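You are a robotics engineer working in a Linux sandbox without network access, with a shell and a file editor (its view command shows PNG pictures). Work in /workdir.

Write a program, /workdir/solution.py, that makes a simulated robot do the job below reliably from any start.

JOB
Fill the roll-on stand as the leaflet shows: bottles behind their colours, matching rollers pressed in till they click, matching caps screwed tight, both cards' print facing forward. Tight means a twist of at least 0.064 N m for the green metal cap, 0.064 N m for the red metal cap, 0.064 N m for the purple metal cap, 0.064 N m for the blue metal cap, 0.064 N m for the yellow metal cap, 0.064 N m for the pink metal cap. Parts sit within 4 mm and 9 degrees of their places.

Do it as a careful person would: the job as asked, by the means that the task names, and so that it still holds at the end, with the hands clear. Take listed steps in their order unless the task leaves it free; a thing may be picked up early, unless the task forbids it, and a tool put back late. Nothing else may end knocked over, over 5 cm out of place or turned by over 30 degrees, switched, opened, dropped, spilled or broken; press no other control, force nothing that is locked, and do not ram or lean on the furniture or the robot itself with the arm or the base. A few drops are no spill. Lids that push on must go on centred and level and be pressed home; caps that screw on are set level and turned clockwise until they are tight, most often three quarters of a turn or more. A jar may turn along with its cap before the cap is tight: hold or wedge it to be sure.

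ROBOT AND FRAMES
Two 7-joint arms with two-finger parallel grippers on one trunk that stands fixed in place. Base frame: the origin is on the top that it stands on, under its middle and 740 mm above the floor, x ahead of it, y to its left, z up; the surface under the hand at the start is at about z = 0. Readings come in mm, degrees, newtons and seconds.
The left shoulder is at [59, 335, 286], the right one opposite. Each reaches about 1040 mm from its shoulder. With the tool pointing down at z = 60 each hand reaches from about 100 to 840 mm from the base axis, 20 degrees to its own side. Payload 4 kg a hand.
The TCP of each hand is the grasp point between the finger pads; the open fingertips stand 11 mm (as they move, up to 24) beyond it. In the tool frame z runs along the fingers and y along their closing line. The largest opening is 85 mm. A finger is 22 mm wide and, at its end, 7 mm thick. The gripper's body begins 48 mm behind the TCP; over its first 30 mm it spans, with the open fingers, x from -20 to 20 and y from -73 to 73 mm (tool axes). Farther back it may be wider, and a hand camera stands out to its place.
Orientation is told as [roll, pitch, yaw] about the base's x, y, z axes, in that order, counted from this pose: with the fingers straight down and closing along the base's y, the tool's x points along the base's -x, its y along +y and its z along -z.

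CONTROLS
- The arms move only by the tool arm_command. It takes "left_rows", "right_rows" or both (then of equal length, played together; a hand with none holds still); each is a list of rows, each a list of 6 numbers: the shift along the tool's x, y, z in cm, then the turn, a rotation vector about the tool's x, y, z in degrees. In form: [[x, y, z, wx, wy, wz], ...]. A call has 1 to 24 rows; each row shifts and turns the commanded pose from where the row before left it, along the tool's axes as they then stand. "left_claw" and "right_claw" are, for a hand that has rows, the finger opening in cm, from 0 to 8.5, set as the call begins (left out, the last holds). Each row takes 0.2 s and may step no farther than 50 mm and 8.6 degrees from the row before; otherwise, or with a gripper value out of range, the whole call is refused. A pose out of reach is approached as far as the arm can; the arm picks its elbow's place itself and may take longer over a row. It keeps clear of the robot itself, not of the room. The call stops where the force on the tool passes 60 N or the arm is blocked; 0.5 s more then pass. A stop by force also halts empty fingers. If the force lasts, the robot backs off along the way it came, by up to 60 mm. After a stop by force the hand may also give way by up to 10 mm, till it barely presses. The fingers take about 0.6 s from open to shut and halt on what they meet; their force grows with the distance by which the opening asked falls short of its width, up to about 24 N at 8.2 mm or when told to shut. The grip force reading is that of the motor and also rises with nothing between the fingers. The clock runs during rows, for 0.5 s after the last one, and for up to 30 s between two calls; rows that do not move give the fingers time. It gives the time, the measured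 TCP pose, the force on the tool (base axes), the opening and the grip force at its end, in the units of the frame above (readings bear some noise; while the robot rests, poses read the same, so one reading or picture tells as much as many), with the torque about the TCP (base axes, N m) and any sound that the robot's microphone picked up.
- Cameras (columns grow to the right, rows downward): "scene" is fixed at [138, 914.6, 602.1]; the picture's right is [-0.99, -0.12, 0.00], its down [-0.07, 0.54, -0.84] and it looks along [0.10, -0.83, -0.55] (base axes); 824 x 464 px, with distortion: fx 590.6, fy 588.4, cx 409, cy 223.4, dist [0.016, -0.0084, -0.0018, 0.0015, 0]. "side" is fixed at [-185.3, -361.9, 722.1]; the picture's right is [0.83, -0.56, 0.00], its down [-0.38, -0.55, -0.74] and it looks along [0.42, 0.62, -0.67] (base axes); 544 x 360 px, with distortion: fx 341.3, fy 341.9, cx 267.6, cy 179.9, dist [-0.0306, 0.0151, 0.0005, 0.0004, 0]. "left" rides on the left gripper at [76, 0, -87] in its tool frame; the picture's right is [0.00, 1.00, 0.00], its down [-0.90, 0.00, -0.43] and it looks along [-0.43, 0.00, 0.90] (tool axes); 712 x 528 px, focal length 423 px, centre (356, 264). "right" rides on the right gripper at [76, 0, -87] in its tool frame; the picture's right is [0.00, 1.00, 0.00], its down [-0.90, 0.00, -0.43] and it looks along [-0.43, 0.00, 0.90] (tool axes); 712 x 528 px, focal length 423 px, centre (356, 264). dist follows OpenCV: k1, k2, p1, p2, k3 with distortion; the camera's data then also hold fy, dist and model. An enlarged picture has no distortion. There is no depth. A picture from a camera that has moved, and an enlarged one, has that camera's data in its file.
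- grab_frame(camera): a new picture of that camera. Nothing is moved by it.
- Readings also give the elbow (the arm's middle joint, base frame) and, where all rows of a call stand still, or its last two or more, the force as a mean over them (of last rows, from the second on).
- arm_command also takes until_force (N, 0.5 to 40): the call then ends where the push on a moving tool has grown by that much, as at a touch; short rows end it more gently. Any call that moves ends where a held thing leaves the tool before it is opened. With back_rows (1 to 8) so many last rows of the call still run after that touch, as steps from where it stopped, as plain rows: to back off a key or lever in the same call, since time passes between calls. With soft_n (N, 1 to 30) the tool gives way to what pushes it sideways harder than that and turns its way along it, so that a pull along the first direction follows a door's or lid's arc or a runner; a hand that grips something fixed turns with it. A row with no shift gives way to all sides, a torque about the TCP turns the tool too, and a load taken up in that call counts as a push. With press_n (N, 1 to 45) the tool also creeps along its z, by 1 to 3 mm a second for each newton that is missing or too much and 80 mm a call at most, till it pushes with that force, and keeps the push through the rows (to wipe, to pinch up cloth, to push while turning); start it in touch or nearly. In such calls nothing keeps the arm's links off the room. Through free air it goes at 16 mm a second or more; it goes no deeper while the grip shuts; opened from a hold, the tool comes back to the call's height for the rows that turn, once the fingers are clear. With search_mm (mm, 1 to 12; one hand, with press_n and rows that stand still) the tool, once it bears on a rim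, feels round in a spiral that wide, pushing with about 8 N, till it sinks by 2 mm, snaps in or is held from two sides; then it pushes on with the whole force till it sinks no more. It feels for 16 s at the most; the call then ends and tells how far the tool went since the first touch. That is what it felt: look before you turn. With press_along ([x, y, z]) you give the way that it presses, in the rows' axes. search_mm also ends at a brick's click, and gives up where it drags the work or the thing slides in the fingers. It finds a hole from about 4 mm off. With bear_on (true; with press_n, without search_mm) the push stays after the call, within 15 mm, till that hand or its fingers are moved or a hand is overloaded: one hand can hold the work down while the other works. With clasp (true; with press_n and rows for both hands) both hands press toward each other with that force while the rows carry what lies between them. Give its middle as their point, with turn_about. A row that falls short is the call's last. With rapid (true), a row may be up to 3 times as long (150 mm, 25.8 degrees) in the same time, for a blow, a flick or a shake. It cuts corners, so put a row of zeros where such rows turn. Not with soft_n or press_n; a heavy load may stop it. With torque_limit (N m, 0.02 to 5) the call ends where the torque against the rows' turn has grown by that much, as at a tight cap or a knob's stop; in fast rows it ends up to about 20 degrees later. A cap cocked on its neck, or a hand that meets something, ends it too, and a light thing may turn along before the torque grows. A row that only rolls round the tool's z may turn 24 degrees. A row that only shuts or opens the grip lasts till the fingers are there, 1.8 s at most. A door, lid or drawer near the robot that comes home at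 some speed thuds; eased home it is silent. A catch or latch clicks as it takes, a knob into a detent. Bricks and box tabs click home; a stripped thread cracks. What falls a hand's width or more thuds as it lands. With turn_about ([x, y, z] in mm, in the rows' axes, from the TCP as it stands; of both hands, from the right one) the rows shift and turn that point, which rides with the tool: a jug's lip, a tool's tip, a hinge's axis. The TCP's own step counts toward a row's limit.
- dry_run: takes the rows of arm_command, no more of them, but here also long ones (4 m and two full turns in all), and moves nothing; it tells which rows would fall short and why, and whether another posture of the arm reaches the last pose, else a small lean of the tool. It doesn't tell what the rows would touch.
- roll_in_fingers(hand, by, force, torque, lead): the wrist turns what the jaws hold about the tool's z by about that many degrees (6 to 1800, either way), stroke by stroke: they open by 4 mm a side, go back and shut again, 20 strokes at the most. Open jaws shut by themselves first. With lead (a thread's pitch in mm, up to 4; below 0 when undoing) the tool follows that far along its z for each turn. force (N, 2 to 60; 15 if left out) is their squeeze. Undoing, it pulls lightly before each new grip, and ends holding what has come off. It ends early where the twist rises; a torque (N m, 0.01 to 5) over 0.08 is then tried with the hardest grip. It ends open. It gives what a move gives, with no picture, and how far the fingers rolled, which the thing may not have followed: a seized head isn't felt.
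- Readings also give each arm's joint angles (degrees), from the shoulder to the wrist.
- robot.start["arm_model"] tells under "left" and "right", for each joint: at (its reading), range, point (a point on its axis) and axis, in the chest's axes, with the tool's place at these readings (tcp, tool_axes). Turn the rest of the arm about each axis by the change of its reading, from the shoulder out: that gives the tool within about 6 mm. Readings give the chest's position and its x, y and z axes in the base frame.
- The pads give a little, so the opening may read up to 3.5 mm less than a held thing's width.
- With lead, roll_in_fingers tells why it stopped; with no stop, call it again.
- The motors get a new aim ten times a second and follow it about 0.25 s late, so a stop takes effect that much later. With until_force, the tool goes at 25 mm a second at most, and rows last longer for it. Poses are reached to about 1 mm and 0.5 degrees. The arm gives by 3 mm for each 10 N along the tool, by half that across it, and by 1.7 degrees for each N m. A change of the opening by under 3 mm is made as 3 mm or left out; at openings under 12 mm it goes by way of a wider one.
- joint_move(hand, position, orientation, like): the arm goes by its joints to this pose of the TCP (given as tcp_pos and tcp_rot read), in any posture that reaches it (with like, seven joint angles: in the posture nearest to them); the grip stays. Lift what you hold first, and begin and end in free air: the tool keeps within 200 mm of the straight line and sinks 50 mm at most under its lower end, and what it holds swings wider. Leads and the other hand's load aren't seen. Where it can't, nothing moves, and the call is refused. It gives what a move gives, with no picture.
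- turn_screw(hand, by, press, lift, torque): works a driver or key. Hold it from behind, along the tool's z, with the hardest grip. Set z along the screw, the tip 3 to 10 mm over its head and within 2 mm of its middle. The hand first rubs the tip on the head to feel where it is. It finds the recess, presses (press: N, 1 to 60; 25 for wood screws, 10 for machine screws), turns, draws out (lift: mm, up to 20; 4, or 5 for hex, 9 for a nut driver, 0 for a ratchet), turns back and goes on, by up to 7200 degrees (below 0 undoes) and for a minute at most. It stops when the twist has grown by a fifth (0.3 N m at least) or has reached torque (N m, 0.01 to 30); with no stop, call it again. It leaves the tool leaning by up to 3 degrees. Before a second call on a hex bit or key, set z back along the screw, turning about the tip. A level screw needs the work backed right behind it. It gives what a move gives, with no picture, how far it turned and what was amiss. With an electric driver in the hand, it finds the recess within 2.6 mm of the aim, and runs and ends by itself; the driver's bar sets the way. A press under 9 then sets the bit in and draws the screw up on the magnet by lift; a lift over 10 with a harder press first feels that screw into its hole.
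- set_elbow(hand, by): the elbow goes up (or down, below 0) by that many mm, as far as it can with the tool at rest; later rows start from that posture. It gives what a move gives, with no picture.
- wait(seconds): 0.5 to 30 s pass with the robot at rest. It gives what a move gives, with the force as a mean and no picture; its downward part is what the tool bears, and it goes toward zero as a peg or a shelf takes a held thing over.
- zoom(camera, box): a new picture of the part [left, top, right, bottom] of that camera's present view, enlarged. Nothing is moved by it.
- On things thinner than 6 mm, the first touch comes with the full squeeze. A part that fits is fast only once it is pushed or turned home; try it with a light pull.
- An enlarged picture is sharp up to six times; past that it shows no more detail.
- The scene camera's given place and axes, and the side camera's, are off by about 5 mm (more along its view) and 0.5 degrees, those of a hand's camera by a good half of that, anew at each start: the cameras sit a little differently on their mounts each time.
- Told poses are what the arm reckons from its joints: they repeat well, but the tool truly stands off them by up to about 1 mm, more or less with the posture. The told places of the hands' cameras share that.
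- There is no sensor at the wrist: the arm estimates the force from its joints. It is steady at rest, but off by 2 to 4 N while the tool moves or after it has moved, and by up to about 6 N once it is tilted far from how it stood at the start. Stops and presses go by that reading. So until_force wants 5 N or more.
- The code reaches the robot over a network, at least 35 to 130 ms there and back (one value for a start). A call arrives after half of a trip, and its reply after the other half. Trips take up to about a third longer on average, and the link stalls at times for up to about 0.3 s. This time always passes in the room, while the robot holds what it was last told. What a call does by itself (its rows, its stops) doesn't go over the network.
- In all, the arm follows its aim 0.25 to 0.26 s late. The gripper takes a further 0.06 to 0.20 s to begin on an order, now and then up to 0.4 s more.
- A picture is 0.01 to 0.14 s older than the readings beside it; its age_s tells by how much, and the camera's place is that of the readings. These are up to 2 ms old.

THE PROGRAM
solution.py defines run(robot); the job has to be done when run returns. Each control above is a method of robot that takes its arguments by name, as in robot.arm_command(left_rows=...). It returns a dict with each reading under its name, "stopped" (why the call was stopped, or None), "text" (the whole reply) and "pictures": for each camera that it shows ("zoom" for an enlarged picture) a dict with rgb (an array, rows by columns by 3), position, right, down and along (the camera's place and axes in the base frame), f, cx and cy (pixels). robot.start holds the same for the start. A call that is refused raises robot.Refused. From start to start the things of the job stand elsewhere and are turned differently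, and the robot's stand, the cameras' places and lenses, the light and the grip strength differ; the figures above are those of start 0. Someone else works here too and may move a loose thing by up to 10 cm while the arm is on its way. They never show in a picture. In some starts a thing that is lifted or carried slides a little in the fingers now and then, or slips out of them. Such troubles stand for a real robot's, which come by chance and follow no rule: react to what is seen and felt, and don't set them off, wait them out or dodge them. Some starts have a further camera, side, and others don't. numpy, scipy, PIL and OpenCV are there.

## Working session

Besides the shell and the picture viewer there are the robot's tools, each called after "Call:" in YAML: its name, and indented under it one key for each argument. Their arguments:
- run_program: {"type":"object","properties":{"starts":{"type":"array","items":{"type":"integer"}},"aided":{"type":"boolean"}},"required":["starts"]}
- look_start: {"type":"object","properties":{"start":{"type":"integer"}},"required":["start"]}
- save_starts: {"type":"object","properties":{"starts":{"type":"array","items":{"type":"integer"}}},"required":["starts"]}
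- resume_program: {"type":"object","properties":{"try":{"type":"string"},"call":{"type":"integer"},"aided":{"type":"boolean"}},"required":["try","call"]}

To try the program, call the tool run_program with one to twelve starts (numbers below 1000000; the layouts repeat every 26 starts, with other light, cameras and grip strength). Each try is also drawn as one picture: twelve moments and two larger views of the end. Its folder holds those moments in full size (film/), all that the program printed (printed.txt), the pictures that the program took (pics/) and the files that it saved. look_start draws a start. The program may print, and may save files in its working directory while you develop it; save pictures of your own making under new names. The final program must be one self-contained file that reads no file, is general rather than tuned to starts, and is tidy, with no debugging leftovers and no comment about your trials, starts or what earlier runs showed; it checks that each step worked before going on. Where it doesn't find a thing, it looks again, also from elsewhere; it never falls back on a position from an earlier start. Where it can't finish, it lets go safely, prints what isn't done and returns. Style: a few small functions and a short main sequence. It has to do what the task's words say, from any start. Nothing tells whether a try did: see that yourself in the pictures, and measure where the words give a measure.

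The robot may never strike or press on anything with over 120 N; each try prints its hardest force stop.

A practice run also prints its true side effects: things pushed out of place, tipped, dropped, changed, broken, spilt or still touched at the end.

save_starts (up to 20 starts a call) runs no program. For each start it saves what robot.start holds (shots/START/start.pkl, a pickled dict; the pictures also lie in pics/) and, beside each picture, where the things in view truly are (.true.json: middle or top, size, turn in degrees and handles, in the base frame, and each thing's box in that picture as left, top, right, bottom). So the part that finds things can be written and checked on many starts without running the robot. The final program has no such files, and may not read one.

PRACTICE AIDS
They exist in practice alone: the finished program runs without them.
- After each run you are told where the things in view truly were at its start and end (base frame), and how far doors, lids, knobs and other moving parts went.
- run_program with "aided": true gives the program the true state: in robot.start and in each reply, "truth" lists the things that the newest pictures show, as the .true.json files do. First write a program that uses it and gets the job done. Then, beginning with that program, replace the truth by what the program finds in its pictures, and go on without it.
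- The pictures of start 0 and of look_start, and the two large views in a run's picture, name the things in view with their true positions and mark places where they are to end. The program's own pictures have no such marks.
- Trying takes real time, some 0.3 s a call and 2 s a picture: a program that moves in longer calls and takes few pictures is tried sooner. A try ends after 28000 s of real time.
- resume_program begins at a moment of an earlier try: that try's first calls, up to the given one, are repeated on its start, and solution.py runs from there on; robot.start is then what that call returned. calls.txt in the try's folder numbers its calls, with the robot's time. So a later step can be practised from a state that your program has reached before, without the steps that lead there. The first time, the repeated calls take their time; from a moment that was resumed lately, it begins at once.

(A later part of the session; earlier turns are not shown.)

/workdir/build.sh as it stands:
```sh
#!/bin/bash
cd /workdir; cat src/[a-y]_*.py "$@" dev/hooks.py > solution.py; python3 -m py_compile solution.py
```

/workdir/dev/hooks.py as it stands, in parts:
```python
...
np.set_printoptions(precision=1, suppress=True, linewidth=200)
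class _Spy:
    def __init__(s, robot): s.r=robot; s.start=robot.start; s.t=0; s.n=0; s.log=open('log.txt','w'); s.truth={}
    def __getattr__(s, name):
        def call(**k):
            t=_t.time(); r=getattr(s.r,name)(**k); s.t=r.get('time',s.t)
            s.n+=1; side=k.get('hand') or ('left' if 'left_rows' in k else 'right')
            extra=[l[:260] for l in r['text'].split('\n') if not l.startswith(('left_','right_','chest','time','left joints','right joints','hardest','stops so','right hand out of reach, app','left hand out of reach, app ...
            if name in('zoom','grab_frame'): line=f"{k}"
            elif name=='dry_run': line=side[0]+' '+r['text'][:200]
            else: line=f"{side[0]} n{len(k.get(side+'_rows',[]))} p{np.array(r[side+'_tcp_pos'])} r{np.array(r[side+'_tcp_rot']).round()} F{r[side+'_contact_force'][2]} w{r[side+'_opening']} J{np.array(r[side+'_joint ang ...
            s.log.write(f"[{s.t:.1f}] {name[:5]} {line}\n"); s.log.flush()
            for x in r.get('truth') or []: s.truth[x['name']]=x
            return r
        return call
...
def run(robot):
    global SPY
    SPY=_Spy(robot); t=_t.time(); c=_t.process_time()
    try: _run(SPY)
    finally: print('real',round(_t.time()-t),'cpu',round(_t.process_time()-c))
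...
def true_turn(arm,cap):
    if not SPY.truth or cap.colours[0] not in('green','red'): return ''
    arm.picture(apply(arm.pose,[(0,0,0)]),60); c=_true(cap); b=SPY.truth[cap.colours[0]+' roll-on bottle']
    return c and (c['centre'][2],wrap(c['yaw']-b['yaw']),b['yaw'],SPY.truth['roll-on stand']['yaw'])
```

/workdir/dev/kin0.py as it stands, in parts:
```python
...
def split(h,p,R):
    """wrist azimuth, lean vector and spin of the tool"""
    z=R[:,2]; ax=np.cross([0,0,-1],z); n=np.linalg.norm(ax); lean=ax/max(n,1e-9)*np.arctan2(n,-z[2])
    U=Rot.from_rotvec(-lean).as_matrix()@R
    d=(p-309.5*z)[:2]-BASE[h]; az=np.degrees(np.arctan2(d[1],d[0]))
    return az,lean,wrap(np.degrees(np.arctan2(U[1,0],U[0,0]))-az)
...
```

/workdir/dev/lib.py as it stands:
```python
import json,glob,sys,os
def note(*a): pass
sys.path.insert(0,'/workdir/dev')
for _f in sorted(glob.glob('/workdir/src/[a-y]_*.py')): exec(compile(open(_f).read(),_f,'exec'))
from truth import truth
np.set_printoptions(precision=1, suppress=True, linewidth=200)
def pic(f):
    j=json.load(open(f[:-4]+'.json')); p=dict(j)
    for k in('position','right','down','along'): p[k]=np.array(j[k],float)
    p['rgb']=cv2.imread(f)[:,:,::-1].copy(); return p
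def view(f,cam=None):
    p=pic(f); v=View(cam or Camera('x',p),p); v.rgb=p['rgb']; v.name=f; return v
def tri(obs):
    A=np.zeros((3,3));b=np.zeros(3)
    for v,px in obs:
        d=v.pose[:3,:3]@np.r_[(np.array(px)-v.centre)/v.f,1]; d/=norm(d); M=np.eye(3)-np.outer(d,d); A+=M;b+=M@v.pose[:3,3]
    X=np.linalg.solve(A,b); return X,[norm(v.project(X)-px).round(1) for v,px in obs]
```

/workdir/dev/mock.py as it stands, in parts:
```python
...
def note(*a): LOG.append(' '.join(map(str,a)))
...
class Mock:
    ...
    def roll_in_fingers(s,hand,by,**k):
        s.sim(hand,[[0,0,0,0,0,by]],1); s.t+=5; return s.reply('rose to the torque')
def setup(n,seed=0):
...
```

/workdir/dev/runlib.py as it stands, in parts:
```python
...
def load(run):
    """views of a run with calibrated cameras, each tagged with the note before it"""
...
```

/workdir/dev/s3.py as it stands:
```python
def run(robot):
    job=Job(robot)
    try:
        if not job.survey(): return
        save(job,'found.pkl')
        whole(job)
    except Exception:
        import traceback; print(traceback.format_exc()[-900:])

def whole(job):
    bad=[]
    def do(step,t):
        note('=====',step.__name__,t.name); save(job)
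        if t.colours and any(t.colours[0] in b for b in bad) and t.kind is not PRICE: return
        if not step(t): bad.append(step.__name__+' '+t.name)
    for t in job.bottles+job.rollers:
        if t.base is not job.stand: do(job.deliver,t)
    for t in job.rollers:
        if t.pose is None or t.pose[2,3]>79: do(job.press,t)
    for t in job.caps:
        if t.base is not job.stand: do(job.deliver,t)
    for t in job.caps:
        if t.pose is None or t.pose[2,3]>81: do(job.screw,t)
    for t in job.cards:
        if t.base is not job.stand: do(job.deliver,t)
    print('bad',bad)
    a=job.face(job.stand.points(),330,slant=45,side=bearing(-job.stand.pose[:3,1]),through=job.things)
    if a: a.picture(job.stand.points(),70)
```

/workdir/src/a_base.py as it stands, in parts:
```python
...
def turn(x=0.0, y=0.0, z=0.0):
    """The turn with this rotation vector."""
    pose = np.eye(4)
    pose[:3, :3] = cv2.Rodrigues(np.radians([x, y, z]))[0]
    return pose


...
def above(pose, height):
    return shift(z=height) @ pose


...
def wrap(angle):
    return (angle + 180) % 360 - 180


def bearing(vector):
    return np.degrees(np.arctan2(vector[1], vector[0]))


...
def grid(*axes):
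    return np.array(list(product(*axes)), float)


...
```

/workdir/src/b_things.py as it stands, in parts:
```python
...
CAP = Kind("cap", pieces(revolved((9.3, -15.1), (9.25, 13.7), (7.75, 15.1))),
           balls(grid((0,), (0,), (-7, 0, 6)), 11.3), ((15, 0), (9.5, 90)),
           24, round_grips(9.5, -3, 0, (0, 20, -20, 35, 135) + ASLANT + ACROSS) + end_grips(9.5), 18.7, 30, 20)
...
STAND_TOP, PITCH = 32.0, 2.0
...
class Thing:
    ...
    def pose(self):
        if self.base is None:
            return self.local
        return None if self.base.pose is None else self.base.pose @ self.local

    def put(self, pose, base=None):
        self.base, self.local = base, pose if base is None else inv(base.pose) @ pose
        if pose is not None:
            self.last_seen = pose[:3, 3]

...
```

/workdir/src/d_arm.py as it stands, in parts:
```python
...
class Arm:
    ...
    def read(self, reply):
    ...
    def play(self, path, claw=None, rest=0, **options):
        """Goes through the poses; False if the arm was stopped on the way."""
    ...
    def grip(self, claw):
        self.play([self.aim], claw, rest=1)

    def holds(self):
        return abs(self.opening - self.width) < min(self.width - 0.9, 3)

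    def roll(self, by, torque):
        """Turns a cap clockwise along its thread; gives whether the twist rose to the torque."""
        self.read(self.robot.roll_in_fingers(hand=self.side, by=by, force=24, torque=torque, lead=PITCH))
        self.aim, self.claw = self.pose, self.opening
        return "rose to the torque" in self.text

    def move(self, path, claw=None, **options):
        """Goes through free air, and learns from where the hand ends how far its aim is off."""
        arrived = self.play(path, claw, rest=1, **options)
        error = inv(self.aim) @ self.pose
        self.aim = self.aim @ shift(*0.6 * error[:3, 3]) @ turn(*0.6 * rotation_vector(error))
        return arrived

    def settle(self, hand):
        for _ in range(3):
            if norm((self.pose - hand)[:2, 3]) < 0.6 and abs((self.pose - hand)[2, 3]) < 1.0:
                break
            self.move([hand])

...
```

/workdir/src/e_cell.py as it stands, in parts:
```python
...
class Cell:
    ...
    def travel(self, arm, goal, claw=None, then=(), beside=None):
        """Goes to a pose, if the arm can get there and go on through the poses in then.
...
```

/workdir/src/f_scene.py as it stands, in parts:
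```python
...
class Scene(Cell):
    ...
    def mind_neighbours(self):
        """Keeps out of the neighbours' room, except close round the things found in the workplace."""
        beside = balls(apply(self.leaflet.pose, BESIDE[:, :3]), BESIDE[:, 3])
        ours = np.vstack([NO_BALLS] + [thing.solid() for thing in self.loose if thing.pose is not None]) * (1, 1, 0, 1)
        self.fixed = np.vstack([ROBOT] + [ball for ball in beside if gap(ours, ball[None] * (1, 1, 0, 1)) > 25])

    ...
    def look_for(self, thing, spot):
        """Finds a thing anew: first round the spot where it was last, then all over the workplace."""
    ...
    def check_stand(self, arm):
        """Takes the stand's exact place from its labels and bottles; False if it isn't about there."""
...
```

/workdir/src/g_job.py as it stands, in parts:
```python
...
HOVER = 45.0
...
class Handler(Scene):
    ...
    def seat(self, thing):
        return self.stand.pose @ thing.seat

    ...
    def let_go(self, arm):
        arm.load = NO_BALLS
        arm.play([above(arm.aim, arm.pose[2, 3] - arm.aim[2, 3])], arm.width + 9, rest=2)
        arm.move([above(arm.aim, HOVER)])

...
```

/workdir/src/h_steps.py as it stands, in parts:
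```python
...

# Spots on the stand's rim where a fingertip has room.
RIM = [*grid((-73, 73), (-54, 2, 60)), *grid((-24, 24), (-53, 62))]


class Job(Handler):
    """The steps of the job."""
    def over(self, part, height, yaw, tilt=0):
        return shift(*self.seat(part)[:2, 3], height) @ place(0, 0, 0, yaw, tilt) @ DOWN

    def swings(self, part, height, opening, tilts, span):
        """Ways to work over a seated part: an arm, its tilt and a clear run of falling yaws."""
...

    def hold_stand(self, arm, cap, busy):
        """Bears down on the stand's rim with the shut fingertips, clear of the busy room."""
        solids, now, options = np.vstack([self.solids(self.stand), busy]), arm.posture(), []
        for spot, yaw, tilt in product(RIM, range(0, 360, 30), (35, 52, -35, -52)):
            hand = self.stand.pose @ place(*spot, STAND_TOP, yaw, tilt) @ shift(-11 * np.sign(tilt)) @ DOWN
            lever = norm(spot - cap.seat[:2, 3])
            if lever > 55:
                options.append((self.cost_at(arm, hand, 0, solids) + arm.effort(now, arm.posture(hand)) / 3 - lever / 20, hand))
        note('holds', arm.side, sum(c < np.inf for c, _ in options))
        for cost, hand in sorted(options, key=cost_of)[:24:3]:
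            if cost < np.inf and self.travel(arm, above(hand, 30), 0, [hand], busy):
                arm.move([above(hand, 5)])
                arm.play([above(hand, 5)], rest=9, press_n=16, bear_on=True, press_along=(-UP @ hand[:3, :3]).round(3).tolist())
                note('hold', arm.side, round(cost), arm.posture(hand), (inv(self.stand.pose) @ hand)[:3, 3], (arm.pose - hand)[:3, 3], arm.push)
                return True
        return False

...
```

```bash
cd /workdir; grep -n "def bear_down" -A14 runs/027_start0/solution.py; for r in 0 6; do echo START $r; grep -e '# screw' -e '# depth' -e '# turned' -e '# stand' -e '=====' runs/027_start$r/log.txt | awk '/===== screw/{f=1} /===== deliver/{f=0} f' | sed 's/ *# //; s/turned /t/; s/ sunk /:/' | tr -s ' ' | tr '\n' ';' | cut -c1-3800; echo; done
```

```text
1079:    def bear_down(self, arm):
1080-        """Presses the held cap down; gives how far the aim then lies below the hand."""
1081-        start, forces = arm.aim, []
1082-        for depth in (1.5, 3.5):
1083-            arm.play([above(start, -depth)], rest=2)
1084-            forces.append(arm.push)
1085-        return PRESS / np.clip(abs(forces[1] - forces[0]) / 2, 1.1, 3.3)
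1086-
1087-    def screw(self, cap):
1088-        """Turns a cap clockwise, stroke by stroke, until the pressing fingers slip on it."""
1089-        for arm, tilt, yaws in self.swings(cap, 80, 28)[:6]:
1090-            stroke = [self.over(cap, 80, yaw, tilt) for yaw in yaws]
1091-            if self.travel(arm, above(stroke[0], 35), 28, stroke):
1092-                break
1093-        else:
START 0
===== screw green cap;screw green cap right 0 31;stand [-0.1 0.3 0.3 0. ] 0.73;depth 4.5;t300.0:0.0;stand [-0.5 0. 0.2 -0. ] 0.7;depth 4.5;t600.0:-0.2;stand [ 0.5 -0.1 0.3 0. ] 0.75;depth 4.5;t660.0:0.1;t681.0:-0.0;t702.0:0.4;stand [-0.1 0. -0. -0.2] 0.45;t723.0:0.5;stand [ 0.2 -0.1 -0.1 0.2] 0.33;t744.0:0.2;stand [-0.4 -0. 0.1 -0.1] 0.25;t765.0:1.3;stand [ 0.1 -0.1 0.3 -0. ] 0.31;t786.0:0.5;stand [-0.3 -0.1 0.2 0.2] 0.24;t807.0:1.2;stand [-0.2 -0.4 -0.2 0.3] 0.36;t828.0:0.6;stand [-0.7 1. 0.2 -0.7] 0.4;t849.0:0.6;stand [-0.3 0.4 0.3 -0. ] 0.52;t870.0:1.1;stand [-0.4 1.5 0.3 -1.2] 0.47;t891.0:0.6;stand [ 0.1 0. 0.1 -0. ] 0.39;t900.0:0.4;stand [-0.3 0. 0. -0. ] 0.43;stand [ 0.3 -0.8 0.4 -0.7] 0.72;depth 4.5;t921.0:1.4;stand [ 0.1 0. 0. -0.1] 0.85;t942.0:1.2;stand [ 0.1 0. 0.3 -0.1] 0.81;===== screw red cap;screw red cap right 0 31;stand [-0.1 1. 0.5 -0.5] 0.82;depth 4.3;t300.0:-0.2;stand [-0.2 -0. 0.5 -0. ] 0.79;depth 4.3;t600.0:-0.2;stand [0. 0.1 0.4 0. ] 0.81;depth 4.3;t660.0:0.1;t681.0:-0.0;t702.0:0.1;stand [ 0.3 -0.1 0.1 -0. ] 0.51;t723.0:-0.1;stand [-0.1 0.1 0.2 0.1] 0.35;t744.0:1.1;stand [-0.1 -0.2 0.2 0. ] 0.34;t765.0:1.0;stand [-0.4 -0.2 0.3 -0.1] 0.49;===== screw purple cap;screw purple cap right 0 31;stand [ 1. 0.4 0.6 -0. ] 0.81;depth 3.8;t300.0:0.0;stand [-0.2 -0.2 0.4 0. ] 0.78;depth 3.8;t600.0:0.0;stand [-0.1 0.3 0.5 -0. ] 0.78;depth 3.8;t660.0:-0.0;t681.0:-0.1;t702.0:-0.0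;stand [ 0.1 -0.3 -0.2 0.1] 0.38;t723.0:-0.0;stand [-0.2 0.1 0.3 0. ] 0.41;t744.0:1.0;stand [-0.5 -0.1 -0. -0.1] 0.4;t765.0:0.7;stand [ 0. -0.1 0.1 -0.4] 0.45;t786.0:1.1;stand [-0. 0.1 0.4 0.1] 0.35;t807.0:0.8;stand [0.4 0.1 0.7 0.1] 0.34;t828.0:1.0;stand [-0.4 0.5 0.1 0.1] 0.19;t849.0:1.2;stand [0.3 0.3 0.8 0.2] 0.19;===== screw blue cap;===== screw yellow cap;screw yellow cap right 0 31;stand [ 0.1 0.1 0.7 -0.1] 0.7;depth 4.3;t300.0:0.1;stand [ 0.1 0.1 0.8 -0.1] 0.67;depth 4.3;t600.0:-0.2;stand [-0. 0.1 0.8 0.1] 0.66;depth 4.3;t660.0:0.2;t681.0:-0.0;t702.0:0.3;stand [ 0.3 -0.2 -0.1 -0.1] 0.66;t723.0:0.2;stand [0.1 0.2 0.2 0.1] 0.56;t744.0:0.4;stand [-0.1 -0.1 0.2 0. ] 0.55;t765.0:1.1;stand [-0. 0.2 0.5 -0.1] 0.53;t786.0:0.9;stand [-0.1 -0.2 0.7 -0. ] 0.43;t807.0:1.2;stand [-0.3 0. 0.2 -0.1] 0.48;t828.0:1.0;stand [-0.1 0.2 0.5 -0.1] 0.44;===== screw pink cap;screw pink cap right 0 31;stand [ 0.3 0.1 0.9 -0.1] 0.58;depth 3.8;t300.0:-0.2;stand [-0.3 -0.2 0.8 -0.1] 0.48;depth 3.8;t600.0:-0.2;stand [ 0.3 -0. 0.6 -0. ] 0.49;depth 3.8;t660.0:-0.0;t681.0:-0.0;t702.0:-0.0;stand [0.5 0.1 0.2 0.1] 0.58;t723.0:0.5;stand [-0.3 -0. 0.1 -0.1] 0.6;t744.0:0.6;stand [ 0.1 -0. 0.3 0.2] 0.4;t765.0:0.9;stand [-0.1 0. 0.2 0.1] 0.39;t786.0:0.8;stand [-0. 0. 0.5 -0.4] 0.44;t807.0:0.9;stand [-0.4 0.1 0.8 -0.2] 0.41;t828.0:0.9;stand [ 0.2 -0.1 0.3 0. ] 0.39;t849.0:1.1;stand [-0.1 0.1 0.3 0.2] 0.31;t870.0:1.0;stand [ 0. 0.1 0.4 -0.4] 0.35;

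START 6
===== screw green cap;screw green cap right 0 31;stand [0.4 0.2 0.6 0.1] 0.86;depth 5.9;t300.0:-0.2;stand [-0.2 0.2 0.9 -0. ] 0.89;depth 5.9;t600.0:0.2;stand [ 0.2 -0. 1. 0. ] 0.87;depth 5.9;t660.0:0.1;t681.0:-0.0;t702.0:0.2;stand [-0.2 0. 0.5 -0.2] 0.32;t723.0:0.3;stand [-0.3 -0.2 0.7 -0.2] 0.23;t744.0:0.6;stand [ 0.1 -0.3 0.6 -0.3] 0.26;t765.0:1.2;stand [ 0. -0.1 0. 0.2] 0.27;t786.0:1.1;stand [-0.2 0.2 0.5 -0.1] 0.4;===== screw red cap;screw red cap right 0 31;stand [0.1 0.2 0.8 0. ] 0.84;depth 3.4;t300.0:-0.2;stand [0.1 0.2 1. 0. ] 0.85;depth 3.4;t600.0:-0.2;stand [ 0.3 0. 0.9 -0. ] 0.83;depth 3.4;t660.0:0.1;t681.0:-0.0;t702.0:-0.1;stand [-0.5 -0.2 0. -0.3] 0.34;t723.0:0.1;stand [0.1 0.1 0.3 0.2] 0.46;t744.0:0.4;stand [ 0.2 0.8 0.4 -0.8] 0.34;t765.0:0.8;stand [ 0.6 0.2 0.6 -0.5] 0.32;t786.0:0.8;stand [-0.4 -0.1 0.5 0. ] 0.35;t807.0:0.5;stand [0.1 0.4 0.6 0.1] 0.47;t828.0:0.5;stand [-0.4 0.2 0.4 -0.8] 0.49;t849.0:1.0;stand [-0.1 1.3 0.2 -1.8] 0.31;t870.0:0.6;stand [-0.1 1. 0. -1.7] 0.47;t891.0:0.5;stand [-0.4 0. 0.2 -0.7] 0.57;t900.0:0.2;stand [-0.1 0.3 0.3 -0. ] 0.67;stand [ 0.5 -0.4 1. -1.2] 0.84;depth 3.4;t921.0:0.6;stand [-0.1 -0. 0.9 0. ] 0.74;t942.0:0.6;stand [0.1 0. 1.1 0. ] 0.74;t963.0:0.4;stand [-1.9 3.6 0.9 -7.6] 0.6;t984.0:0.9;stand [-0.1 0.2 0.6 -0.2] 0.47;t1005.0:0.6;stand [-0. 2.7 0.7 -5.7] 0.35;t1026.0:-0.0;stand [-0.4 2.8 -0.4 -1. ] 0.04;t1047.0:0.6;stand [ 0.1 3.4 -0.3 -3.3] 0.07;t1068.0:0.4;stand [-1.4 1.9 0.1 -3. ] 0.02;t1089.0:-0.0;stand [-1.1 -1.6 0.1 -1.2] 0.01;t1110.0:0.5;stand [-3. -0.4 0.1 -1.9] 0.01;t1131.0:0.4;stand [-0.8 -0.3 0.1 -0.2] 0.0;t1152.0:-0.0;stand [ 2.3 -1.7 -0.1 0.3] 0.02;t1173.0:-0.1;stand [ 0.5 -2.2 -0. -2. ] 0.05;t1194.0:-0.1;stand [0.3 0.3 0. 0.1] 0.0;t1200.0:-0.0;stand [0.4 0.4 0. 0.1] 0.0;stand [-0.1 -1.3 -0. -0.5]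 0.01;===== screw purple cap;screw purple cap right 0 31;stand [0.2 0.3 0.6 0.1] 0.35;depth 3.9;t300.0:0.0;stand [-0.3 -0.2 0.8 -0.1] 0.37;depth 3.9;t600.0:0.0;stand [0.1 0.1 0.9 0.1] 0.38;depth 3.9;t660.0:0.3;t681.0:0.1;t702.0:-0.0;stand [-0. 0.2 0.7 -0. ] 0.75;t723.0:-0.0;stand [ 0.2 -0.1 0.8 -0. ] 0.83;t744.0:0.1;stand [ 1.3 -6.9 0.7 -7. ] 0.86;t765.0:0.1;stand [ 5.6 -4.9 0.2 -5.3] 0.07;t786.0:1.0;stand [ 3.2 -2.2 -0.2 -1.8] 0.06;t807.0:0.5;stand [ 0.3 -0.5 -0. -0.6] 0.06;t828.0:0.7;stand [ 1.1 -1.5 -0.1 -1. ] 0.04;t849.0:0.4;stand [-1.5 2. 0.1 -0.5] 0.01;t870.0:0.9;stand [ 0.2 0.2 -0.1 -0.4] 0.01;t891.0:0.5;stand [ 1.2 0.4 -0. 0. ] 0.01;t900.0:0.4;stand [-4.9 -0.5 -0.1 -1.8] 0.03;stand [-1.1 -0.6 -0.2 -1.9] 0.02;===== screw blue cap;===== screw yellow cap;===== screw pink cap;
```

```bash
cd /workdir; cat dev/s2.py | head -40; cat dev/runlib.py | head -30; grep -n "===== screw" runs/027_start*/log.txt; n=$(grep -n "===== screw green" runs/027_start0/log.txt | cut -d: -f1); head -$n runs/027_start0/log.txt | grep -c '^\['; head -$n runs/027_start0/log.txt | tail -3 | cut -c1-200; wc -l runs/027_start0/calls.txt; sed -n '1,4p' runs/027_start0/calls.txt | cut -c1-200; tail -3 runs/027_start0/calls.txt | cut -c1-200
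```

```text
def run(robot):
    Scene.search=lambda *a: None
    sc=Scene(robot); sc.survey()
    import pickle
    pickle.dump(dict(poses={t.name:t.pose for t in sc.things},off={a.side:a.camera.offset for a in sc.arms},slip={a.side:a.slip for a in sc.arms}),open('found.pkl','wb'))
    print([a.side for a in sc.ready])
    for x in robot.start['truth']: SPY.truth.setdefault(x['name'],x)
    for t in sc.bottles:
        x=SPY.truth.get(t.colours[0]+' roll-on bottle')
        t.put(x and place(*x['centre'],x['yaw']))
    x=SPY.truth.get('header card')
    if x: sc.holder.put(place(*x['centre'][:2],0,x['yaw'])@shift(0,-17,0))
    sc.floor=75
    for t in sc.caps:
        if t.pose is not None and abs(t.pose[2,2])<.5:
            for e in (0,180):
                a=sc.face(t.points(),230,sc.ready,slant=42,side=bearing(t.pose[:3,2])+e,through=[t])
                if a: note('end',t.name,e); a.picture(t.points(),8)
    for t in sc.bottles+sc.rollers[4:]+[sc.holder,sc.loose[1]]:
        if t.pose is not None:
            a=sc.face(t.points(),230,sc.ready,through=[t]+sc.cards)
            if a: note('close',t.name); a.picture(t.points(),20)
from lib import *
import pickle,re
def load(run):
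    """views of a run with calibrated cameras, each tagged with the note before it"""
    F=pickle.load(open(run+'/found.pkl','rb')); cams={}
    for s in('left','right'):
        cams[s]=Camera(s,pic(f'{run}/pics/000_{s}.png')); cams[s].offset=F['off'][s]
    out=[];n=0;tag=''
    for l in open(run+'/log.txt'):
        if l.startswith('   #'): tag=l[5:].strip(); continue
        n+=1
        m=re.search(r"\] (zoom|grab_) \{'camera': '(\w+)'",l)
        if m: out.append((m[1],m[2],tag)); tag=''
    fs=sorted(f for f in glob.glob(run+'/pics/*.png') if '/000_' not in f)
    assert len(fs)==len(out),(len(fs),len(out))
    V=[]
    for f,(k,s,tag) in zip(fs,out):
        p=pic(f); v=View(cams.get(s) or Camera(s,p),p,F['slip'].get(s,0)); v.rgb=p['rgb'];v.name=f;v.tag=tag;v.zoom=k=='zoom';V.append(v)
    return F,V
def masked(v,colours=None):
    im=v.rgb[:,:,::-1].copy()
    for c in colours or HUES:
        for p in v.patches[c]: cv2.polylines(im,[(p-.5).astype(np.int32)],True,(255,255,0),1)
    return im
def draw(im,v,shape,col=(0,0,255)):
    for p in v.project(shape): cv2.polylines(im,[cv2.convexHull(np.rint(p-.5).astype(np.int32))],True,col,1)
def crop(im,v,pts,margin,size=260):
    c=v.project(pts.reshape(-1,3)); m=(c.min(0)+c.max(0))/2; h=np.ptp(c,axis=0).max()/2+margin*v.scale(pts); k=size/2/h
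    return cv2.warpAffine(im,np.array([[k,0,size/2-k*m[0]],[0,k,size/2-k*m[1]]]),(size,size),flags=cv2.INTER_AREA)
def sheet(ims,cols,out='/workdir/dev/v.png'):
runs/027_start0/log.txt:765:   # ===== screw green cap
runs/027_start0/log.txt:912:   # ===== screw red cap
runs/027_start0/log.txt:1009:   # ===== screw purple cap
runs/027_start0/log.txt:1088:   # ===== screw blue cap
runs/027_start0/log.txt:1125:   # ===== screw yellow cap
runs/027_start0/log.txt:1237:   # ===== screw pink cap
runs/027_start6/log.txt:964:   # ===== screw green cap
runs/027_start6/log.txt:1067:   # ===== screw red cap
runs/027_start6/log.txt:1287:   # ===== screw purple cap
runs/027_start6/log.txt:1421:   # ===== screw blue cap
runs/027_start6/log.txt:1423:   # ===== screw yellow cap
runs/027_start6/log.txt:1425:   # ===== screw pink cap
557
[580.1] arm_c r n3 p[323.9 237.1 104.3] r[  0.  -0. -40.] F1.3 w27.8 J[61. 54. -9. 60.  8. 67. 70.] {'right_claw': 2.77} 
[581.3] arm_c r n2 p[324.2 236.9 150.5] r[  0.  -0. -40.] F-2.3 w27.8 J[ 61.  51. -10.  57.   8.  73.  70.]  
   # ===== screw green cap
993 runs/027_start0/calls.txt
1 1.3 s arm_command
2 2.2 s arm_command
3 2.5 s dry_run
4 4.2 s arm_command
991 1148.7 s arm_command
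992 1150.4 s set_elbow
993 1150.4 s zoom
```

```bash
cd /workdir; cat > dev/res.py <<'EOF'

def resumed(robot, run, state):
    """a Job as it stood at a saved moment"""
    import pickle
    st=pickle.load(open(f'/workdir/runs/{run}/{state}.pkl','rb')); now=robot.start
    n=int(run.split('start')[1])
    first=pickle.load(open(f'/workdir/runs/{run}/start.pkl','rb')) if __import__('os').path.exists(f'/workdir/runs/{run}/start.pkl') else pickle.load(open(f'/workdir/shots/{n}/start.pkl','rb'))
    robot.start=first; job=Job(robot); names={t.name:t for t in job.things}
    for a in job.arms:
        a.read(now); a.aim=a.pose; a.claw=a.opening; a.camera.offset=st['off'][a.side]; a.slip=st['slip'][a.side]
        if 'aim' in st: a.aim,a.claw=st['aim'][a.side]
    if 'things' in st:
        for t in job.things: b,t.local,t.last_seen=st['things'][t.name]; t.base=b and names[b]
        job.ready=[a for a in job.arms if a.side in st['ready']]
    else:
        for t in [job.stand,job.leaflet]+job.loose: t.put(st['poses'][t.name])
    job.mind_neighbours()
    return job
EOF
cat > dev/e18.py <<'EOF'

def run(robot):
    job=resumed(robot,'027_start0','found')
    for t in job.parts: t.put(job.seat(t),job.stand)
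    arm=job.arms[0]
    for cap,depth,torque in ((job.caps[0],3,0.07),(job.caps[1],3,0.1)):
        a,_,yaws=[s for s in job.swings(cap,80,30,(0,),9) if s[0] is arm][0]
        stroke=[job.over(cap,80,y) for y in yaws]
        print(job.travel(arm,above(stroke[0],35),28,stroke),len(yaws),job.check_stand(arm))
        turned,stops=0,0
        while turned<1200 and stops<3:
            h=83-PITCH*min(turned,720)/360
            now = yaws[0] + wrap(bearing(-arm.aim[:3, 0]) - yaws[0] + 90) - 90
            arm.move([job.over(cap,h,y) for y in np.linspace(now,yaws[0],2+int(abs(yaws[0]-now)/20))],28)
            arm.settle(job.over(cap,h,yaws[0])); z0=arm.pose[2,3]
            arm.grip(0); f0=arm.push; z1=arm.pose[2,3]
            arm.play([above(arm.aim,-depth)]); f1=arm.push; z2=arm.pose[2,3]; y0=bearing(-arm.pose[:3,0]); za=arm.aim[2,3]
            r=robot.roll_in_fingers(hand=arm.side,by=120 if stops<2 else 30,force=24,torque=torque if stops<2 else 1.0,lead=2)
            arm.read(r); arm.aim,arm.claw=arm.pose,arm.opening
            st='rose to the torque' in r['text']; stops+=st or stops==2; turned+=r['fingers rolled']
            print(turned,st,r['strokes'],'z',np.round([z0,z1,z2,za,arm.pose[2,3]],1),'f',round(f1-f0,1),'yaw',round(wrap(bearing(-arm.pose[:3,0])-y0)),true_turn(arm,cap))
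        arm.move([above(arm.aim,HOVER)])
EOF
./build.sh dev/res.py dev/e18.py
```

```text
(no output)
```

Call:
resume_program:
  try: "027_start0"
  call: 557
  aided: true

```text
start 0: the program did not end by itself; ended at 33946 s after 31432 calls; force stops 0; side effects: none; picture: runs/028_start0/film.png
truly, at the start (base frame, mm): roll-on stand middle [299.0, 186.0, 16.0], turned -85.0 degrees; green roll-on bottle middle [444.0, 232.0, 34.0], turned -99.0 degrees; red roll-on bottle middle [182.0, 394.0, 34.0], turned -90.0 degrees; purple roll-on bottle middle [240.0, 381.0, 34.0], turned -67.0 degrees; blue roll-on bottle middle [202.0, 451.0, 34.0], turned -83.0 degrees; yellow roll-on bottle middle [129.0, 276.0, 34.0], turned -122.0 degrees; pink roll-on bottle middle [271.0, 429.0, 34.0], turned -86.0 degrees; header card middle [414.0, 400.0, 80.0], turned -95.0 degrees; price card middle [380.0, 403.0, 32.0], turned -95.0 degrees; green roller insert middle [329.0, 337.0, 6.0], turned -130.0 degrees; red roller insert middle [399.0, -119.0, 6.0], turned -135.0 degrees; purple roller insert middle [176.0, 186.0, 6.0], turned 22.0 degrees; blue roller insert middle [196.0, 259.0, 6.0], turned 119.0 degrees; yellow roller insert middle [170.0, -166.0, 6.0], turned 79.0 degrees; pink roller insert middle [106.0, 96.0, 6.0], turned 86.0 degrees; green metal cap middle [167.0, -15.0, 15.0], turned -94.0 degrees
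truly, at the end (base frame, mm): roll-on stand middle [282.0, 200.0, 16.0], turned -109.0 degrees; green roll-on bottle middle [322.0, 237.0, 42.0], turned -114.0 degrees; red roll-on bottle middle [307.0, 191.0, 42.0], turned 161.0 degrees; purple roll-on bottle middle [292.0, 146.0, 42.0], turned -19.0 degrees; blue roll-on bottle middle [277.0, 252.0, 42.0], turned -109.0 degrees; yellow roll-on bottle middle [262.0, 207.0, 42.0], turned -108.0 degrees; pink roll-on bottle middle [246.0, 161.0, 42.0], turned 161.0 degrees; header card middle [414.0, 400.0, 80.0], turned -95.0 degrees; price card middle [380.0, 403.0, 32.0], turned -95.0 degrees; green roller insert middle [322.0, 237.0, 78.0], turned -22.0 degrees; red roller insert middle [307.0, 191.0, 78.0], turned -158.0 degrees; purple roller insert middle [292.0, 146.0, 78.0], turned -157.0 degrees; blue roller insert middle [169.0, 233.0, 6.0], turned 88.0 degrees; yellow roller insert middle [262.0, 207.0, 78.0], turned 89.0 degrees; pink roller insert middle [246.0, 161.0, 78.0], turned 68.0 degrees; green metal cap middle [322.0, 237.0, 80.0], turned -165.0 degrees
alse 0 z [82.8 82.8 80.1 79.9 80.1] f 0.1 yaw 0 None
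0.0 False 0 z [82.6 82.6 80.2 79.8 80.4] f -0.6 yaw 0 None
0.0 False 0 z [82.5 82.4 78.9 79.7 79.1] f 0.3 yaw 0 None
0.0 False 0 z [83.3 83.1 79.3 80.2 80.1] f -0.3 yaw 0 None
0.0 False 0 z [82.6 82.5 80.1 79.8 80.2] f -0.5 yaw 0 None
0.0 False 0 z [82.1 82.  79.8 79.5 80. ] f 0.8 yaw 0 None
0.0 False 0 z [82.5 82.4 79.3 79.7 79.7] f 0.7 yaw 0 None
0.0 False 0 z [82.9 82.9 80.2 79.9 80.1] f 1.0 yaw 0 None
0.0 False 0 z [82.7 82.7 79.9 79.8 80.1] f 1.8 yaw 0 None
0.0 False 0 z [82.7 82.6 79.4 79.8 79.6] f 0.5 yaw 0 None
0.0 False 0 z [82.7 82.8 80.3 79.8 80.4] f -1.1 yaw 0 None
0.0 False 0 z [83.1 83.2 79.9 80.1 79.8] f 1.4 yaw 0 None
0.0 False 0 z [82.7 82.6 79.2 79.8 79.7] f 1.2 yaw 0 None
0.0 False 0 z [83.1 83.  80.  80.1 80.3] f 0.8 yaw 0 None
0.0 False 0 z [82.5 82.5 79.8 79.7 79.8] f 0.1 yaw 0 None
0.0 False 0 z [83.  83.  80.6 80.  80.6] f 0.4 yaw 0 None
0.0 False 0 z [82.6 82.6 79.4 79.8 79.8] f 1.5 yaw 0 None
0.0 False 0 z [82.6 82.6 79.6 79.8 80.1] f -0.1 yaw 0 None
0.0 False 0 z [82.7 82.7 79.4 79.8 79.6] f 1.6 yaw 0 None
0.0 False 0 z [83.2 83.2 79.5 80.1 79.8] f 0.1 yaw 0 None
0.0 False 0 z [82.9 83.1 79.6 79.9 79.8] f 1.2 yaw 0 None
0.0 False 0 z [83.4 83.3 80.1 80.2 80.4] f 1.4 yaw 0 None
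0.0 False 0 z [83.5 83.4 80.2 80.3 80.4] f -0.2 yaw 0 None
0.0 False 0 z [82.5 82.4 80.1 79.7 80.2] f 0.3 yaw 0 None
0.0 False 0 z [82.2 82.8 79.6 79.5 79.8] f 0.1 yaw 0 None
0.0 False 0 z [82.9 82.8 79.2 79.9 79.5] f 0.5 yaw 0 None
0.0 False 0 z [83.5 83.4 79.9 80.3 80.1] f 1.8 yaw 0 None
0.0 False 0 z [82.9 82.9 80.5 79.9 80.4] f -0.3 yaw 0 None
0.0 False 0 z [82.7 82.6 79.4 79.8 79.6] f 1.1 yaw 0 None
0.0 False 0 z [83.4 83.4 80.1 80.2 80.1] f 0.9 yaw 0 None
0.0 False 0 z [83.6 83.5 80.  80.4 80.2] f 0.7 yaw 0 None
0.0 False 0 z [82.2 83.4 80.  79.5 80.3] f 1.0 yaw 0 None
0.0 False 0 z [82.2 82.2 79.9 79.5 79.9] f -0.2 yaw 0 None
0.0 False 0 z [82.7 82.8 79.4 79.8 79.6] f -0.7 yaw 0 None
0.0 False 0 z [82.9 82.8 80.3 79.9 80.2] f 0.2 yaw 0 None
0.0 False 0 z [82.8 82.7 80.4 79.9 80.4] f 0.6 yaw 0 None
0.0 False 0 z [82.9 82.9 79.2 79.9 79.2] f 0.6 yaw 0 None
0.0 False 0 z [83.3 83.3 80.1 80.2 80.4] f 0.0 yaw 0 None
0.0 False 0 z [82.4 82.4 80.3 79.6 80.4] f 0.1 yaw 0 None
0.0 False 0 z [82.4 82.4 79.8 79.6 79.7] f 0.7 yaw 0 None
0.0 False 0 z [82.7 82.7 79.3 79.8 79.7] f -0.1 yaw 0 None
0.0 False 0 z [83.3 82.7 80.4 80.2 80.5] f 1.9 yaw 0 None
0.0 False 0 z [82.6 82.5 79.2 79.8 79.5] f -0.5 yaw 0 None
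```

```bash
cd /workdir; head -24 runs/028_start0/printed.txt | cut -c1-200; grep -v -e zoom runs/028_start0/log.txt | sed -n '1,60p' | cut -c1-260 | grep -e roll_ -e '#' | head -16; du -sh runs/028_start0
```

```text
True 9 True
120.0 False 2 z [83.  83.1 83.  80.  82.3] f 4.4 yaw -120 (83.0, -168.0, -89.0, -85.0)
240.0 False 2 z [81.9 81.8 81.6 79.1 81. ] f 4.3 yaw -120 (82.0, 73.0, -90.0, -85.0)
360.0 False 2 z [81.3 81.4 81.3 78.4 80.2] f 4.1 yaw -120 (82.0, -48.0, -89.0, -85.0)
480.0 False 2 z [81.1 81.2 81.1 78.1 80.1] f 4.3 yaw -120 (81.0, -168.0, -89.0, -85.0)
600.0 False 2 z [80.  79.9 79.9 77.1 78.5] f 3.0 yaw -120 (80.0, 73.0, -89.0, -85.0)
694.0 True 3 z [79.7 79.8 79.7 76.7 79.3] f 4.2 yaw -62 (80.0, -45.0, -87.0, -85.0)
697.0 True 2 z [79.1 79.  78.9 76.1 79.1] f 4.3 yaw -9 (80.0, -52.0, -87.0, -85.0)
727.0 False 1 z [79.1 79.1 79.  76.1 79.2] f 4.5 yaw -30 (80.0, -51.0, -114.0, -109.0)
True 9 False
0.0 False 0 z [82.7 82.6 79.1 79.8 79.5] f 0.4 yaw 0 None
0.0 False 0 z [83.2 83.3 79.8 80.1 80.2] f 0.5 yaw 0 None
0.0 False 0 z [82.9 83.  79.4 79.9 79.9] f 0.9 yaw 0 None
0.0 False 0 z [83.3 83.2 80.4 80.2 80.7] f 0.6 yaw 0 None
0.0 False 0 z [82.9 82.8 79.2 79.9 79.6] f 1.0 yaw 0 None
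0.0 False 0 z [83.2 83.2 79.7 80.1 80.1] f -0.4 yaw 0 None
0.0 False 0 z [83.2 83.1 79.7 80.1 80.1] f 0.9 yaw 0 None
0.0 False 0 z [83.2 83.1 80.2 80.1 80.5] f 1.0 yaw 0 None
0.0 False 0 z [83.1 83.  79.5 80.1 79.9] f 0.2 yaw 0 None
0.0 False 0 z [83.1 82.9 79.5 80.1 79.9] f 0.0 yaw 0 None
0.0 False 0 z [82.7 82.7 80.5 79.8 80.5] f 1.4 yaw 0 None
0.0 False 0 z [82.8 82.8 79.5 79.9 79.9] f 1.4 yaw 0 None
0.0 False 0 z [83.5 83.5 80.  80.3 80.3] f -0.4 yaw 0 None
0.0 False 0 z [83.1 83.2 79.4 80.1 79.9] f 0.8 yaw 0 None
   # stand [ 1.8  0.2  0.3 -0.4] 0.91
[594.7] roll_ r n0 p[323.9 236.4 106.3] r[  -0.   -0. -115.] F-1.7 w28.5 J[64. 53. -1. 60.  1. 67.  0.] {'hand': 'right', 'by': 120, 'force': 24, 'torque': 0.07, 'lead': 2} ['fingers rolled: 120.0', 'strokes: 2']
[607.3] roll_ r n0 p[323.1 236.  105. ] r[   0.    0. -115.] F0.3 w28.9 J[ 56.  55. -21.  60.  19.  68. -11.] {'hand': 'right', 'by': 120, 'force': 24, 'torque': 0.07, 'lead': 2} ['fingers rolled: 120.0', 'strokes: 2']
[619.9] roll_ r n0 p[323.9 236.  104.2] r[   0.   -0. -115.] F0.8 w28.9 J[ 55.  55. -22.  60.  20.  68. -11.] {'hand': 'right', 'by': 120, 'force': 24, 'torque': 0.07, 'lead': 2} ['fingers rolled: 120.0', 'strokes: 2']
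[632.9] roll_ r n0 p[323.4 236.4 104.1] r[  -0.   -0. -115.] F-0.7 w28.5 J[ 56.  55. -20.  60.  18.  68. -10.] {'hand': 'right', 'by': 120, 'force': 24, 'torque': 0.07, 'lead': 2} ['fingers rolled: 120.0', 'strokes: 2']
[647.5] roll_ r n0 p[322.7 236.2 102.5] r[   0.    0. -115.] F0.3 w28.9 J[ 56.  55. -22.  60.  20.  68. -11.] {'hand': 'right', 'by': 120, 'force': 24, 'torque': 0.07, 'lead': 2} ['fingers rolled: 120.0', 'strokes: 2']
[668.5] roll_ r n0 p[323.1 236.1 103.3] r[  0.   0. -57.] F0.2 w29.6 J[ 48.  60. -42.  60.  37.  73.  37.] {'hand': 'right', 'by': 120, 'force': 24, 'torque': 0.07, 'lead': 2} ['fingers rolled: 94.0', 'strokes: 3', 'stopped: the twist at the wrist rose to the 
[684.0] roll_ r n0 p[324.8 236.7 103.1] r[ 0.  0. -3.] F0.5 w28.9 J[ 44.  64. -56.  59.  50.  78.  86.] {'hand': 'right', 'by': 120, 'force': 24, 'torque': 0.07, 'lead': 2} ['fingers rolled: 3.0', 'strokes: 2', 'stopped: the twist at the wrist rose to the torq
[692.5] roll_ r n0 p[323.8 236.3 103.2] r[  0.   0. -25.] F-0.1 w28.5 J[ 47.  61. -46.  59.  41.  74.  68.] {'hand': 'right', 'by': 30, 'force': 24, 'torque': 1.0, 'lead': 2} ['fingers rolled: 30.0', 'strokes: 1']
   # stand [-1.8  1.8 -0.  -1.2] 0.1
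[703.2] roll_ r n0 p[327.9 188.6 103.5] r[-0. -0.  3.] F0.5 w0.0 J[ 58.  48.  -9.  72.   8.  61. 115.] {'hand': 'right', 'by': 120, 'force': 24, 'torque': 0.1, 'lead': 2} ['fingers rolled: 0.0', 'strokes: 0', 'stopped: the jaws are shut, and hold nothing']
[708.6] roll_ r n0 p[327.6 189.2 104.2] r[0. 0. 3.] F-0.2 w0.0 J[ 58.  48.  -9.  72.   8.  60. 115.] {'hand': 'right', 'by': 120, 'force': 24, 'torque': 0.1, 'lead': 2} ['fingers rolled: 0.0', 'strokes: 0', 'stopped: the jaws are shut, and hold nothing']
[714.0] roll_ r n0 p[328.3 189.2 103.9] r[-0. -0.  3.] F0.5 w0.0 J[ 58.  48.  -9.  72.   8.  61. 115.] {'hand': 'right', 'by': 120, 'force': 24, 'torque': 0.1, 'lead': 2} ['fingers rolled: 0.0', 'strokes: 0', 'stopped: the jaws are shut, and hold nothing']
[721.5] roll_ r n0 p[327.6 189.2 104.7] r[-0.  0.  3.] F-0.8 w0.0 J[ 58.  48.  -9.  71.   8.  61. 115.] {'hand': 'right', 'by': 120, 'force': 24, 'torque': 0.1, 'lead': 2} ['fingers rolled: 0.0', 'strokes: 0', 'stopped: the jaws are shut, and hold nothing']
2.8G	runs/028_start0
```

```bash
cd /workdir; rm -rf runs/028_start0/pics; head -200 runs/028_start0/log.txt > /tmp/l && mv /tmp/l runs/028_start0/log.txt; df -h /workdir | tail -1
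python3 - <<'EOF'
import re
p='/workdir/dev/hooks.py'; s=open(p).read()
s=s.replace("""            t=_t.time(); r=getattr""","""            if s.n>4500 or _t.time()-s.t0>LIMIT: print('WATCHDOG'); raise SystemExit
            t=_t.time(); r=getattr""").replace("s.t=0; s.n=0;","s.t=0; s.n=0; s.t0=_t.time();")
s=s.replace("class _Spy:","LIMIT=globals().get('LIMIT',3600)\nclass _Spy:")
s=s.replace("    SPY=_Spy(robot); t=","    if 'arm_model' in robot.start and robot.start.get('time',0)<1: _pk.dump(robot.start,open('start.pkl','wb'))\n    SPY=_Spy(robot); t=")
open(p,'w').write(s)
p='/workdir/src/h_steps.py'; s=open(p).read()
s=s.replace('''# Spots on the stand's rim where a fingertip has room.
RIM = [*grid((-73, 73), (-54, 2, 60)), *grid((-24, 24), (-53, 62))]
''','''THREAD, TWIST = 720.0, 0.075  # how far a cap turns to its seat, and the twist (N m) that counts as tight
''')
i=s.index("    def hold_stand(")
s=s[:i]+'''    def wind_back(self, arm, cap, yaw, turned):
        """Turns the open fingers round a cap to where a stroke begins; False if the stand has gone."""
        height, now = 83 - PITCH * min(turned, THREAD) / 360, yaw + wrap(bearing(-arm.aim[:3, 0]) - yaw + 90) - 90
        if not arm.move([self.over(cap, height, a) for a in np.linspace(now, yaw, 2 + int(abs(yaw - now) / 20))], until_force=15):
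            return False
        found = 0 < turned < THREAD - 60 or self.check_stand(arm)
        arm.settle(self.over(cap, height, yaw))
        return found

    def tighten(self, arm, cap, yaws):
        """Turns a cap until the twist holds out twice running, then on till the fingers slip on it."""
        turned, stops, arm.width = 0, 0, CAP.width
        while turned < 1.7 * THREAD and self.wind_back(arm, cap, yaws[0], turned):
            if stops == 2:
                arm.grip(0)
                pressed = above(arm.aim, -4.5)  # the push keeps the stand from turning along
                tight = arm.holds() and arm.play([pressed, pressed @ turn(z=25)])
                note('forced', tight, arm.pose[2, 3] - pressed[2, 3], true_turn(arm, cap))
                return tight
            stroke = min(yaws[0] - yaws[-1], max(THREAD - 30 - turned, 50))
            stops = stops + 1 if arm.roll(stroke, TWIST) else 0
            turned += stroke
            note('rolled', turned, stops, true_turn(arm, cap) if turned > 650 else '')
            if arm.opening < CAP.width:
                break
        return False

    def screw(self, cap):
        """Screws a cap tight."""
        for arm, _, yaws in self.swings(cap, 80, 30, (0,), 9)[:6]:
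            stroke = [self.over(cap, 80, yaw) for yaw in yaws]
            if self.travel(arm, above(stroke[0], 35), 28, stroke):
                note('screw', cap.name, arm.side, len(yaws))
                if not self.check_stand(arm):
                    self.look_for(self.stand, self.stand.last_seen)
                    continue
                arm.move([above(self.over(cap, 80, yaws[0]), 35)])
                tight = self.tighten(arm, cap, yaws)
                self.let_go(arm)
                if tight:
                    cap.put(above(cap.pose, -PITCH * THREAD / 360), self.stand)
                return tight
            note('no swing', arm.side, yaws[0])
        return False


'''
s=s.replace("for a in np.linspace(now, yaw, 2 + int(abs(yaw - now) / 20))], until_force=15):","for a in np.linspace(now, yaw, 2 + int(abs(yaw - now) / 20))]):")
open(p,'w').write(s)
EOF
cat > dev/e18.py <<'EOF'
LIMIT=420
def run(robot):
    job=resumed(robot,'027_start0','found')
    for t in job.parts: t.put(job.seat(t),job.stand)
    for cap in job.caps[:2]: print(job.screw(cap))
EOF
./build.sh dev/res.py dev/e18.py; sed -i 's/    return .*rose to the torque.*/&/' dev/mock.py; cd dev; export OMP_NUM_THREADS=1; sed -i "s/s.sim(hand,\[\[0,0,0,0,0,by\]\],1); s.t+=5; return s.reply('rose to the torque')/s.sim(hand,[[0,0,0,0,0,by]],1); s.t+=5; s.w[hand]=28; return s.reply('rose to the torque')/" mock.py; (timeout 500 python3 mock.py 1 8 > /tmp/m_a.txt 2>&1 &) ; (timeout 500 python3 mock.py 5 6 > /tmp/m_b.txt 2>&1 &)
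```

```text
/dev/vda        252G  2.2G   79G   3% /
```

Call:
resume_program:
  try: "027_start0"
  call: 557
  aided: true

```text
start 0: the program ran to its end; ended at 698 s after 47 calls; force stops 0; side effects: none; picture: runs/029_start0/film.png
truly, at the start (base frame, mm): roll-on stand middle [299.0, 186.0, 16.0], turned -85.0 degrees; green roll-on bottle middle [444.0, 232.0, 34.0], turned -99.0 degrees; red roll-on bottle middle [182.0, 394.0, 34.0], turned -90.0 degrees; purple roll-on bottle middle [240.0, 381.0, 34.0], turned -67.0 degrees; blue roll-on bottle middle [202.0, 451.0, 34.0], turned -83.0 degrees; yellow roll-on bottle middle [129.0, 276.0, 34.0], turned -122.0 degrees; pink roll-on bottle middle [271.0, 429.0, 34.0], turned -86.0 degrees; header card middle [414.0, 400.0, 80.0], turned -95.0 degrees; price card middle [380.0, 403.0, 32.0], turned -95.0 degrees; green roller insert middle [329.0, 337.0, 6.0], turned -130.0 degrees; red roller insert middle [399.0, -119.0, 6.0], turned -135.0 degrees; purple roller insert middle [176.0, 186.0, 6.0], turned 22.0 degrees; blue roller insert middle [196.0, 259.0, 6.0], turned 119.0 degrees; yellow roller insert middle [170.0, -166.0, 6.0], turned 79.0 degrees; pink roller insert middle [106.0, 96.0, 6.0], turned 86.0 degrees; green metal cap middle [167.0, -15.0, 15.0], turned -94.0 degrees
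truly, at the end (base frame, mm): roll-on stand middle [301.0, 187.0, 16.0], turned -86.0 degrees; green roll-on bottle middle [323.0, 237.0, 42.0], turned -90.0 degrees; red roll-on bottle middle [327.0, 188.0, 42.0], turned -176.0 degrees; purple roll-on bottle middle [331.0, 141.0, 42.0], turned 4.0 degrees; blue roll-on bottle middle [276.0, 233.0, 42.0], turned -86.0 degrees; yellow roll-on bottle middle [280.0, 186.0, 42.0], turned -86.0 degrees; pink roll-on bottle middle [283.0, 138.0, 42.0], turned -176.0 degrees; header card middle [414.0, 400.0, 80.0], turned -95.0 degrees; price card middle [380.0, 403.0, 32.0], turned -95.0 degrees; green roller insert middle [323.0, 237.0, 78.0], turned 2.0 degrees; red roller insert middle [327.0, 188.0, 78.0], turned -134.0 degrees; purple roller insert middle [331.0, 141.0, 78.0], turned -134.0 degrees; blue roller insert middle [169.0, 233.0, 6.0], turned 88.0 degrees; yellow roller insert middle [280.0, 186.0, 78.0], turned 112.0 degrees; pink roller insert middle [283.0, 138.0, 78.0], turned 91.0 degrees; green metal cap middle [323.0, 237.0, 80.0], turned -142.0 degrees
True
False
real 126 cpu 2
```

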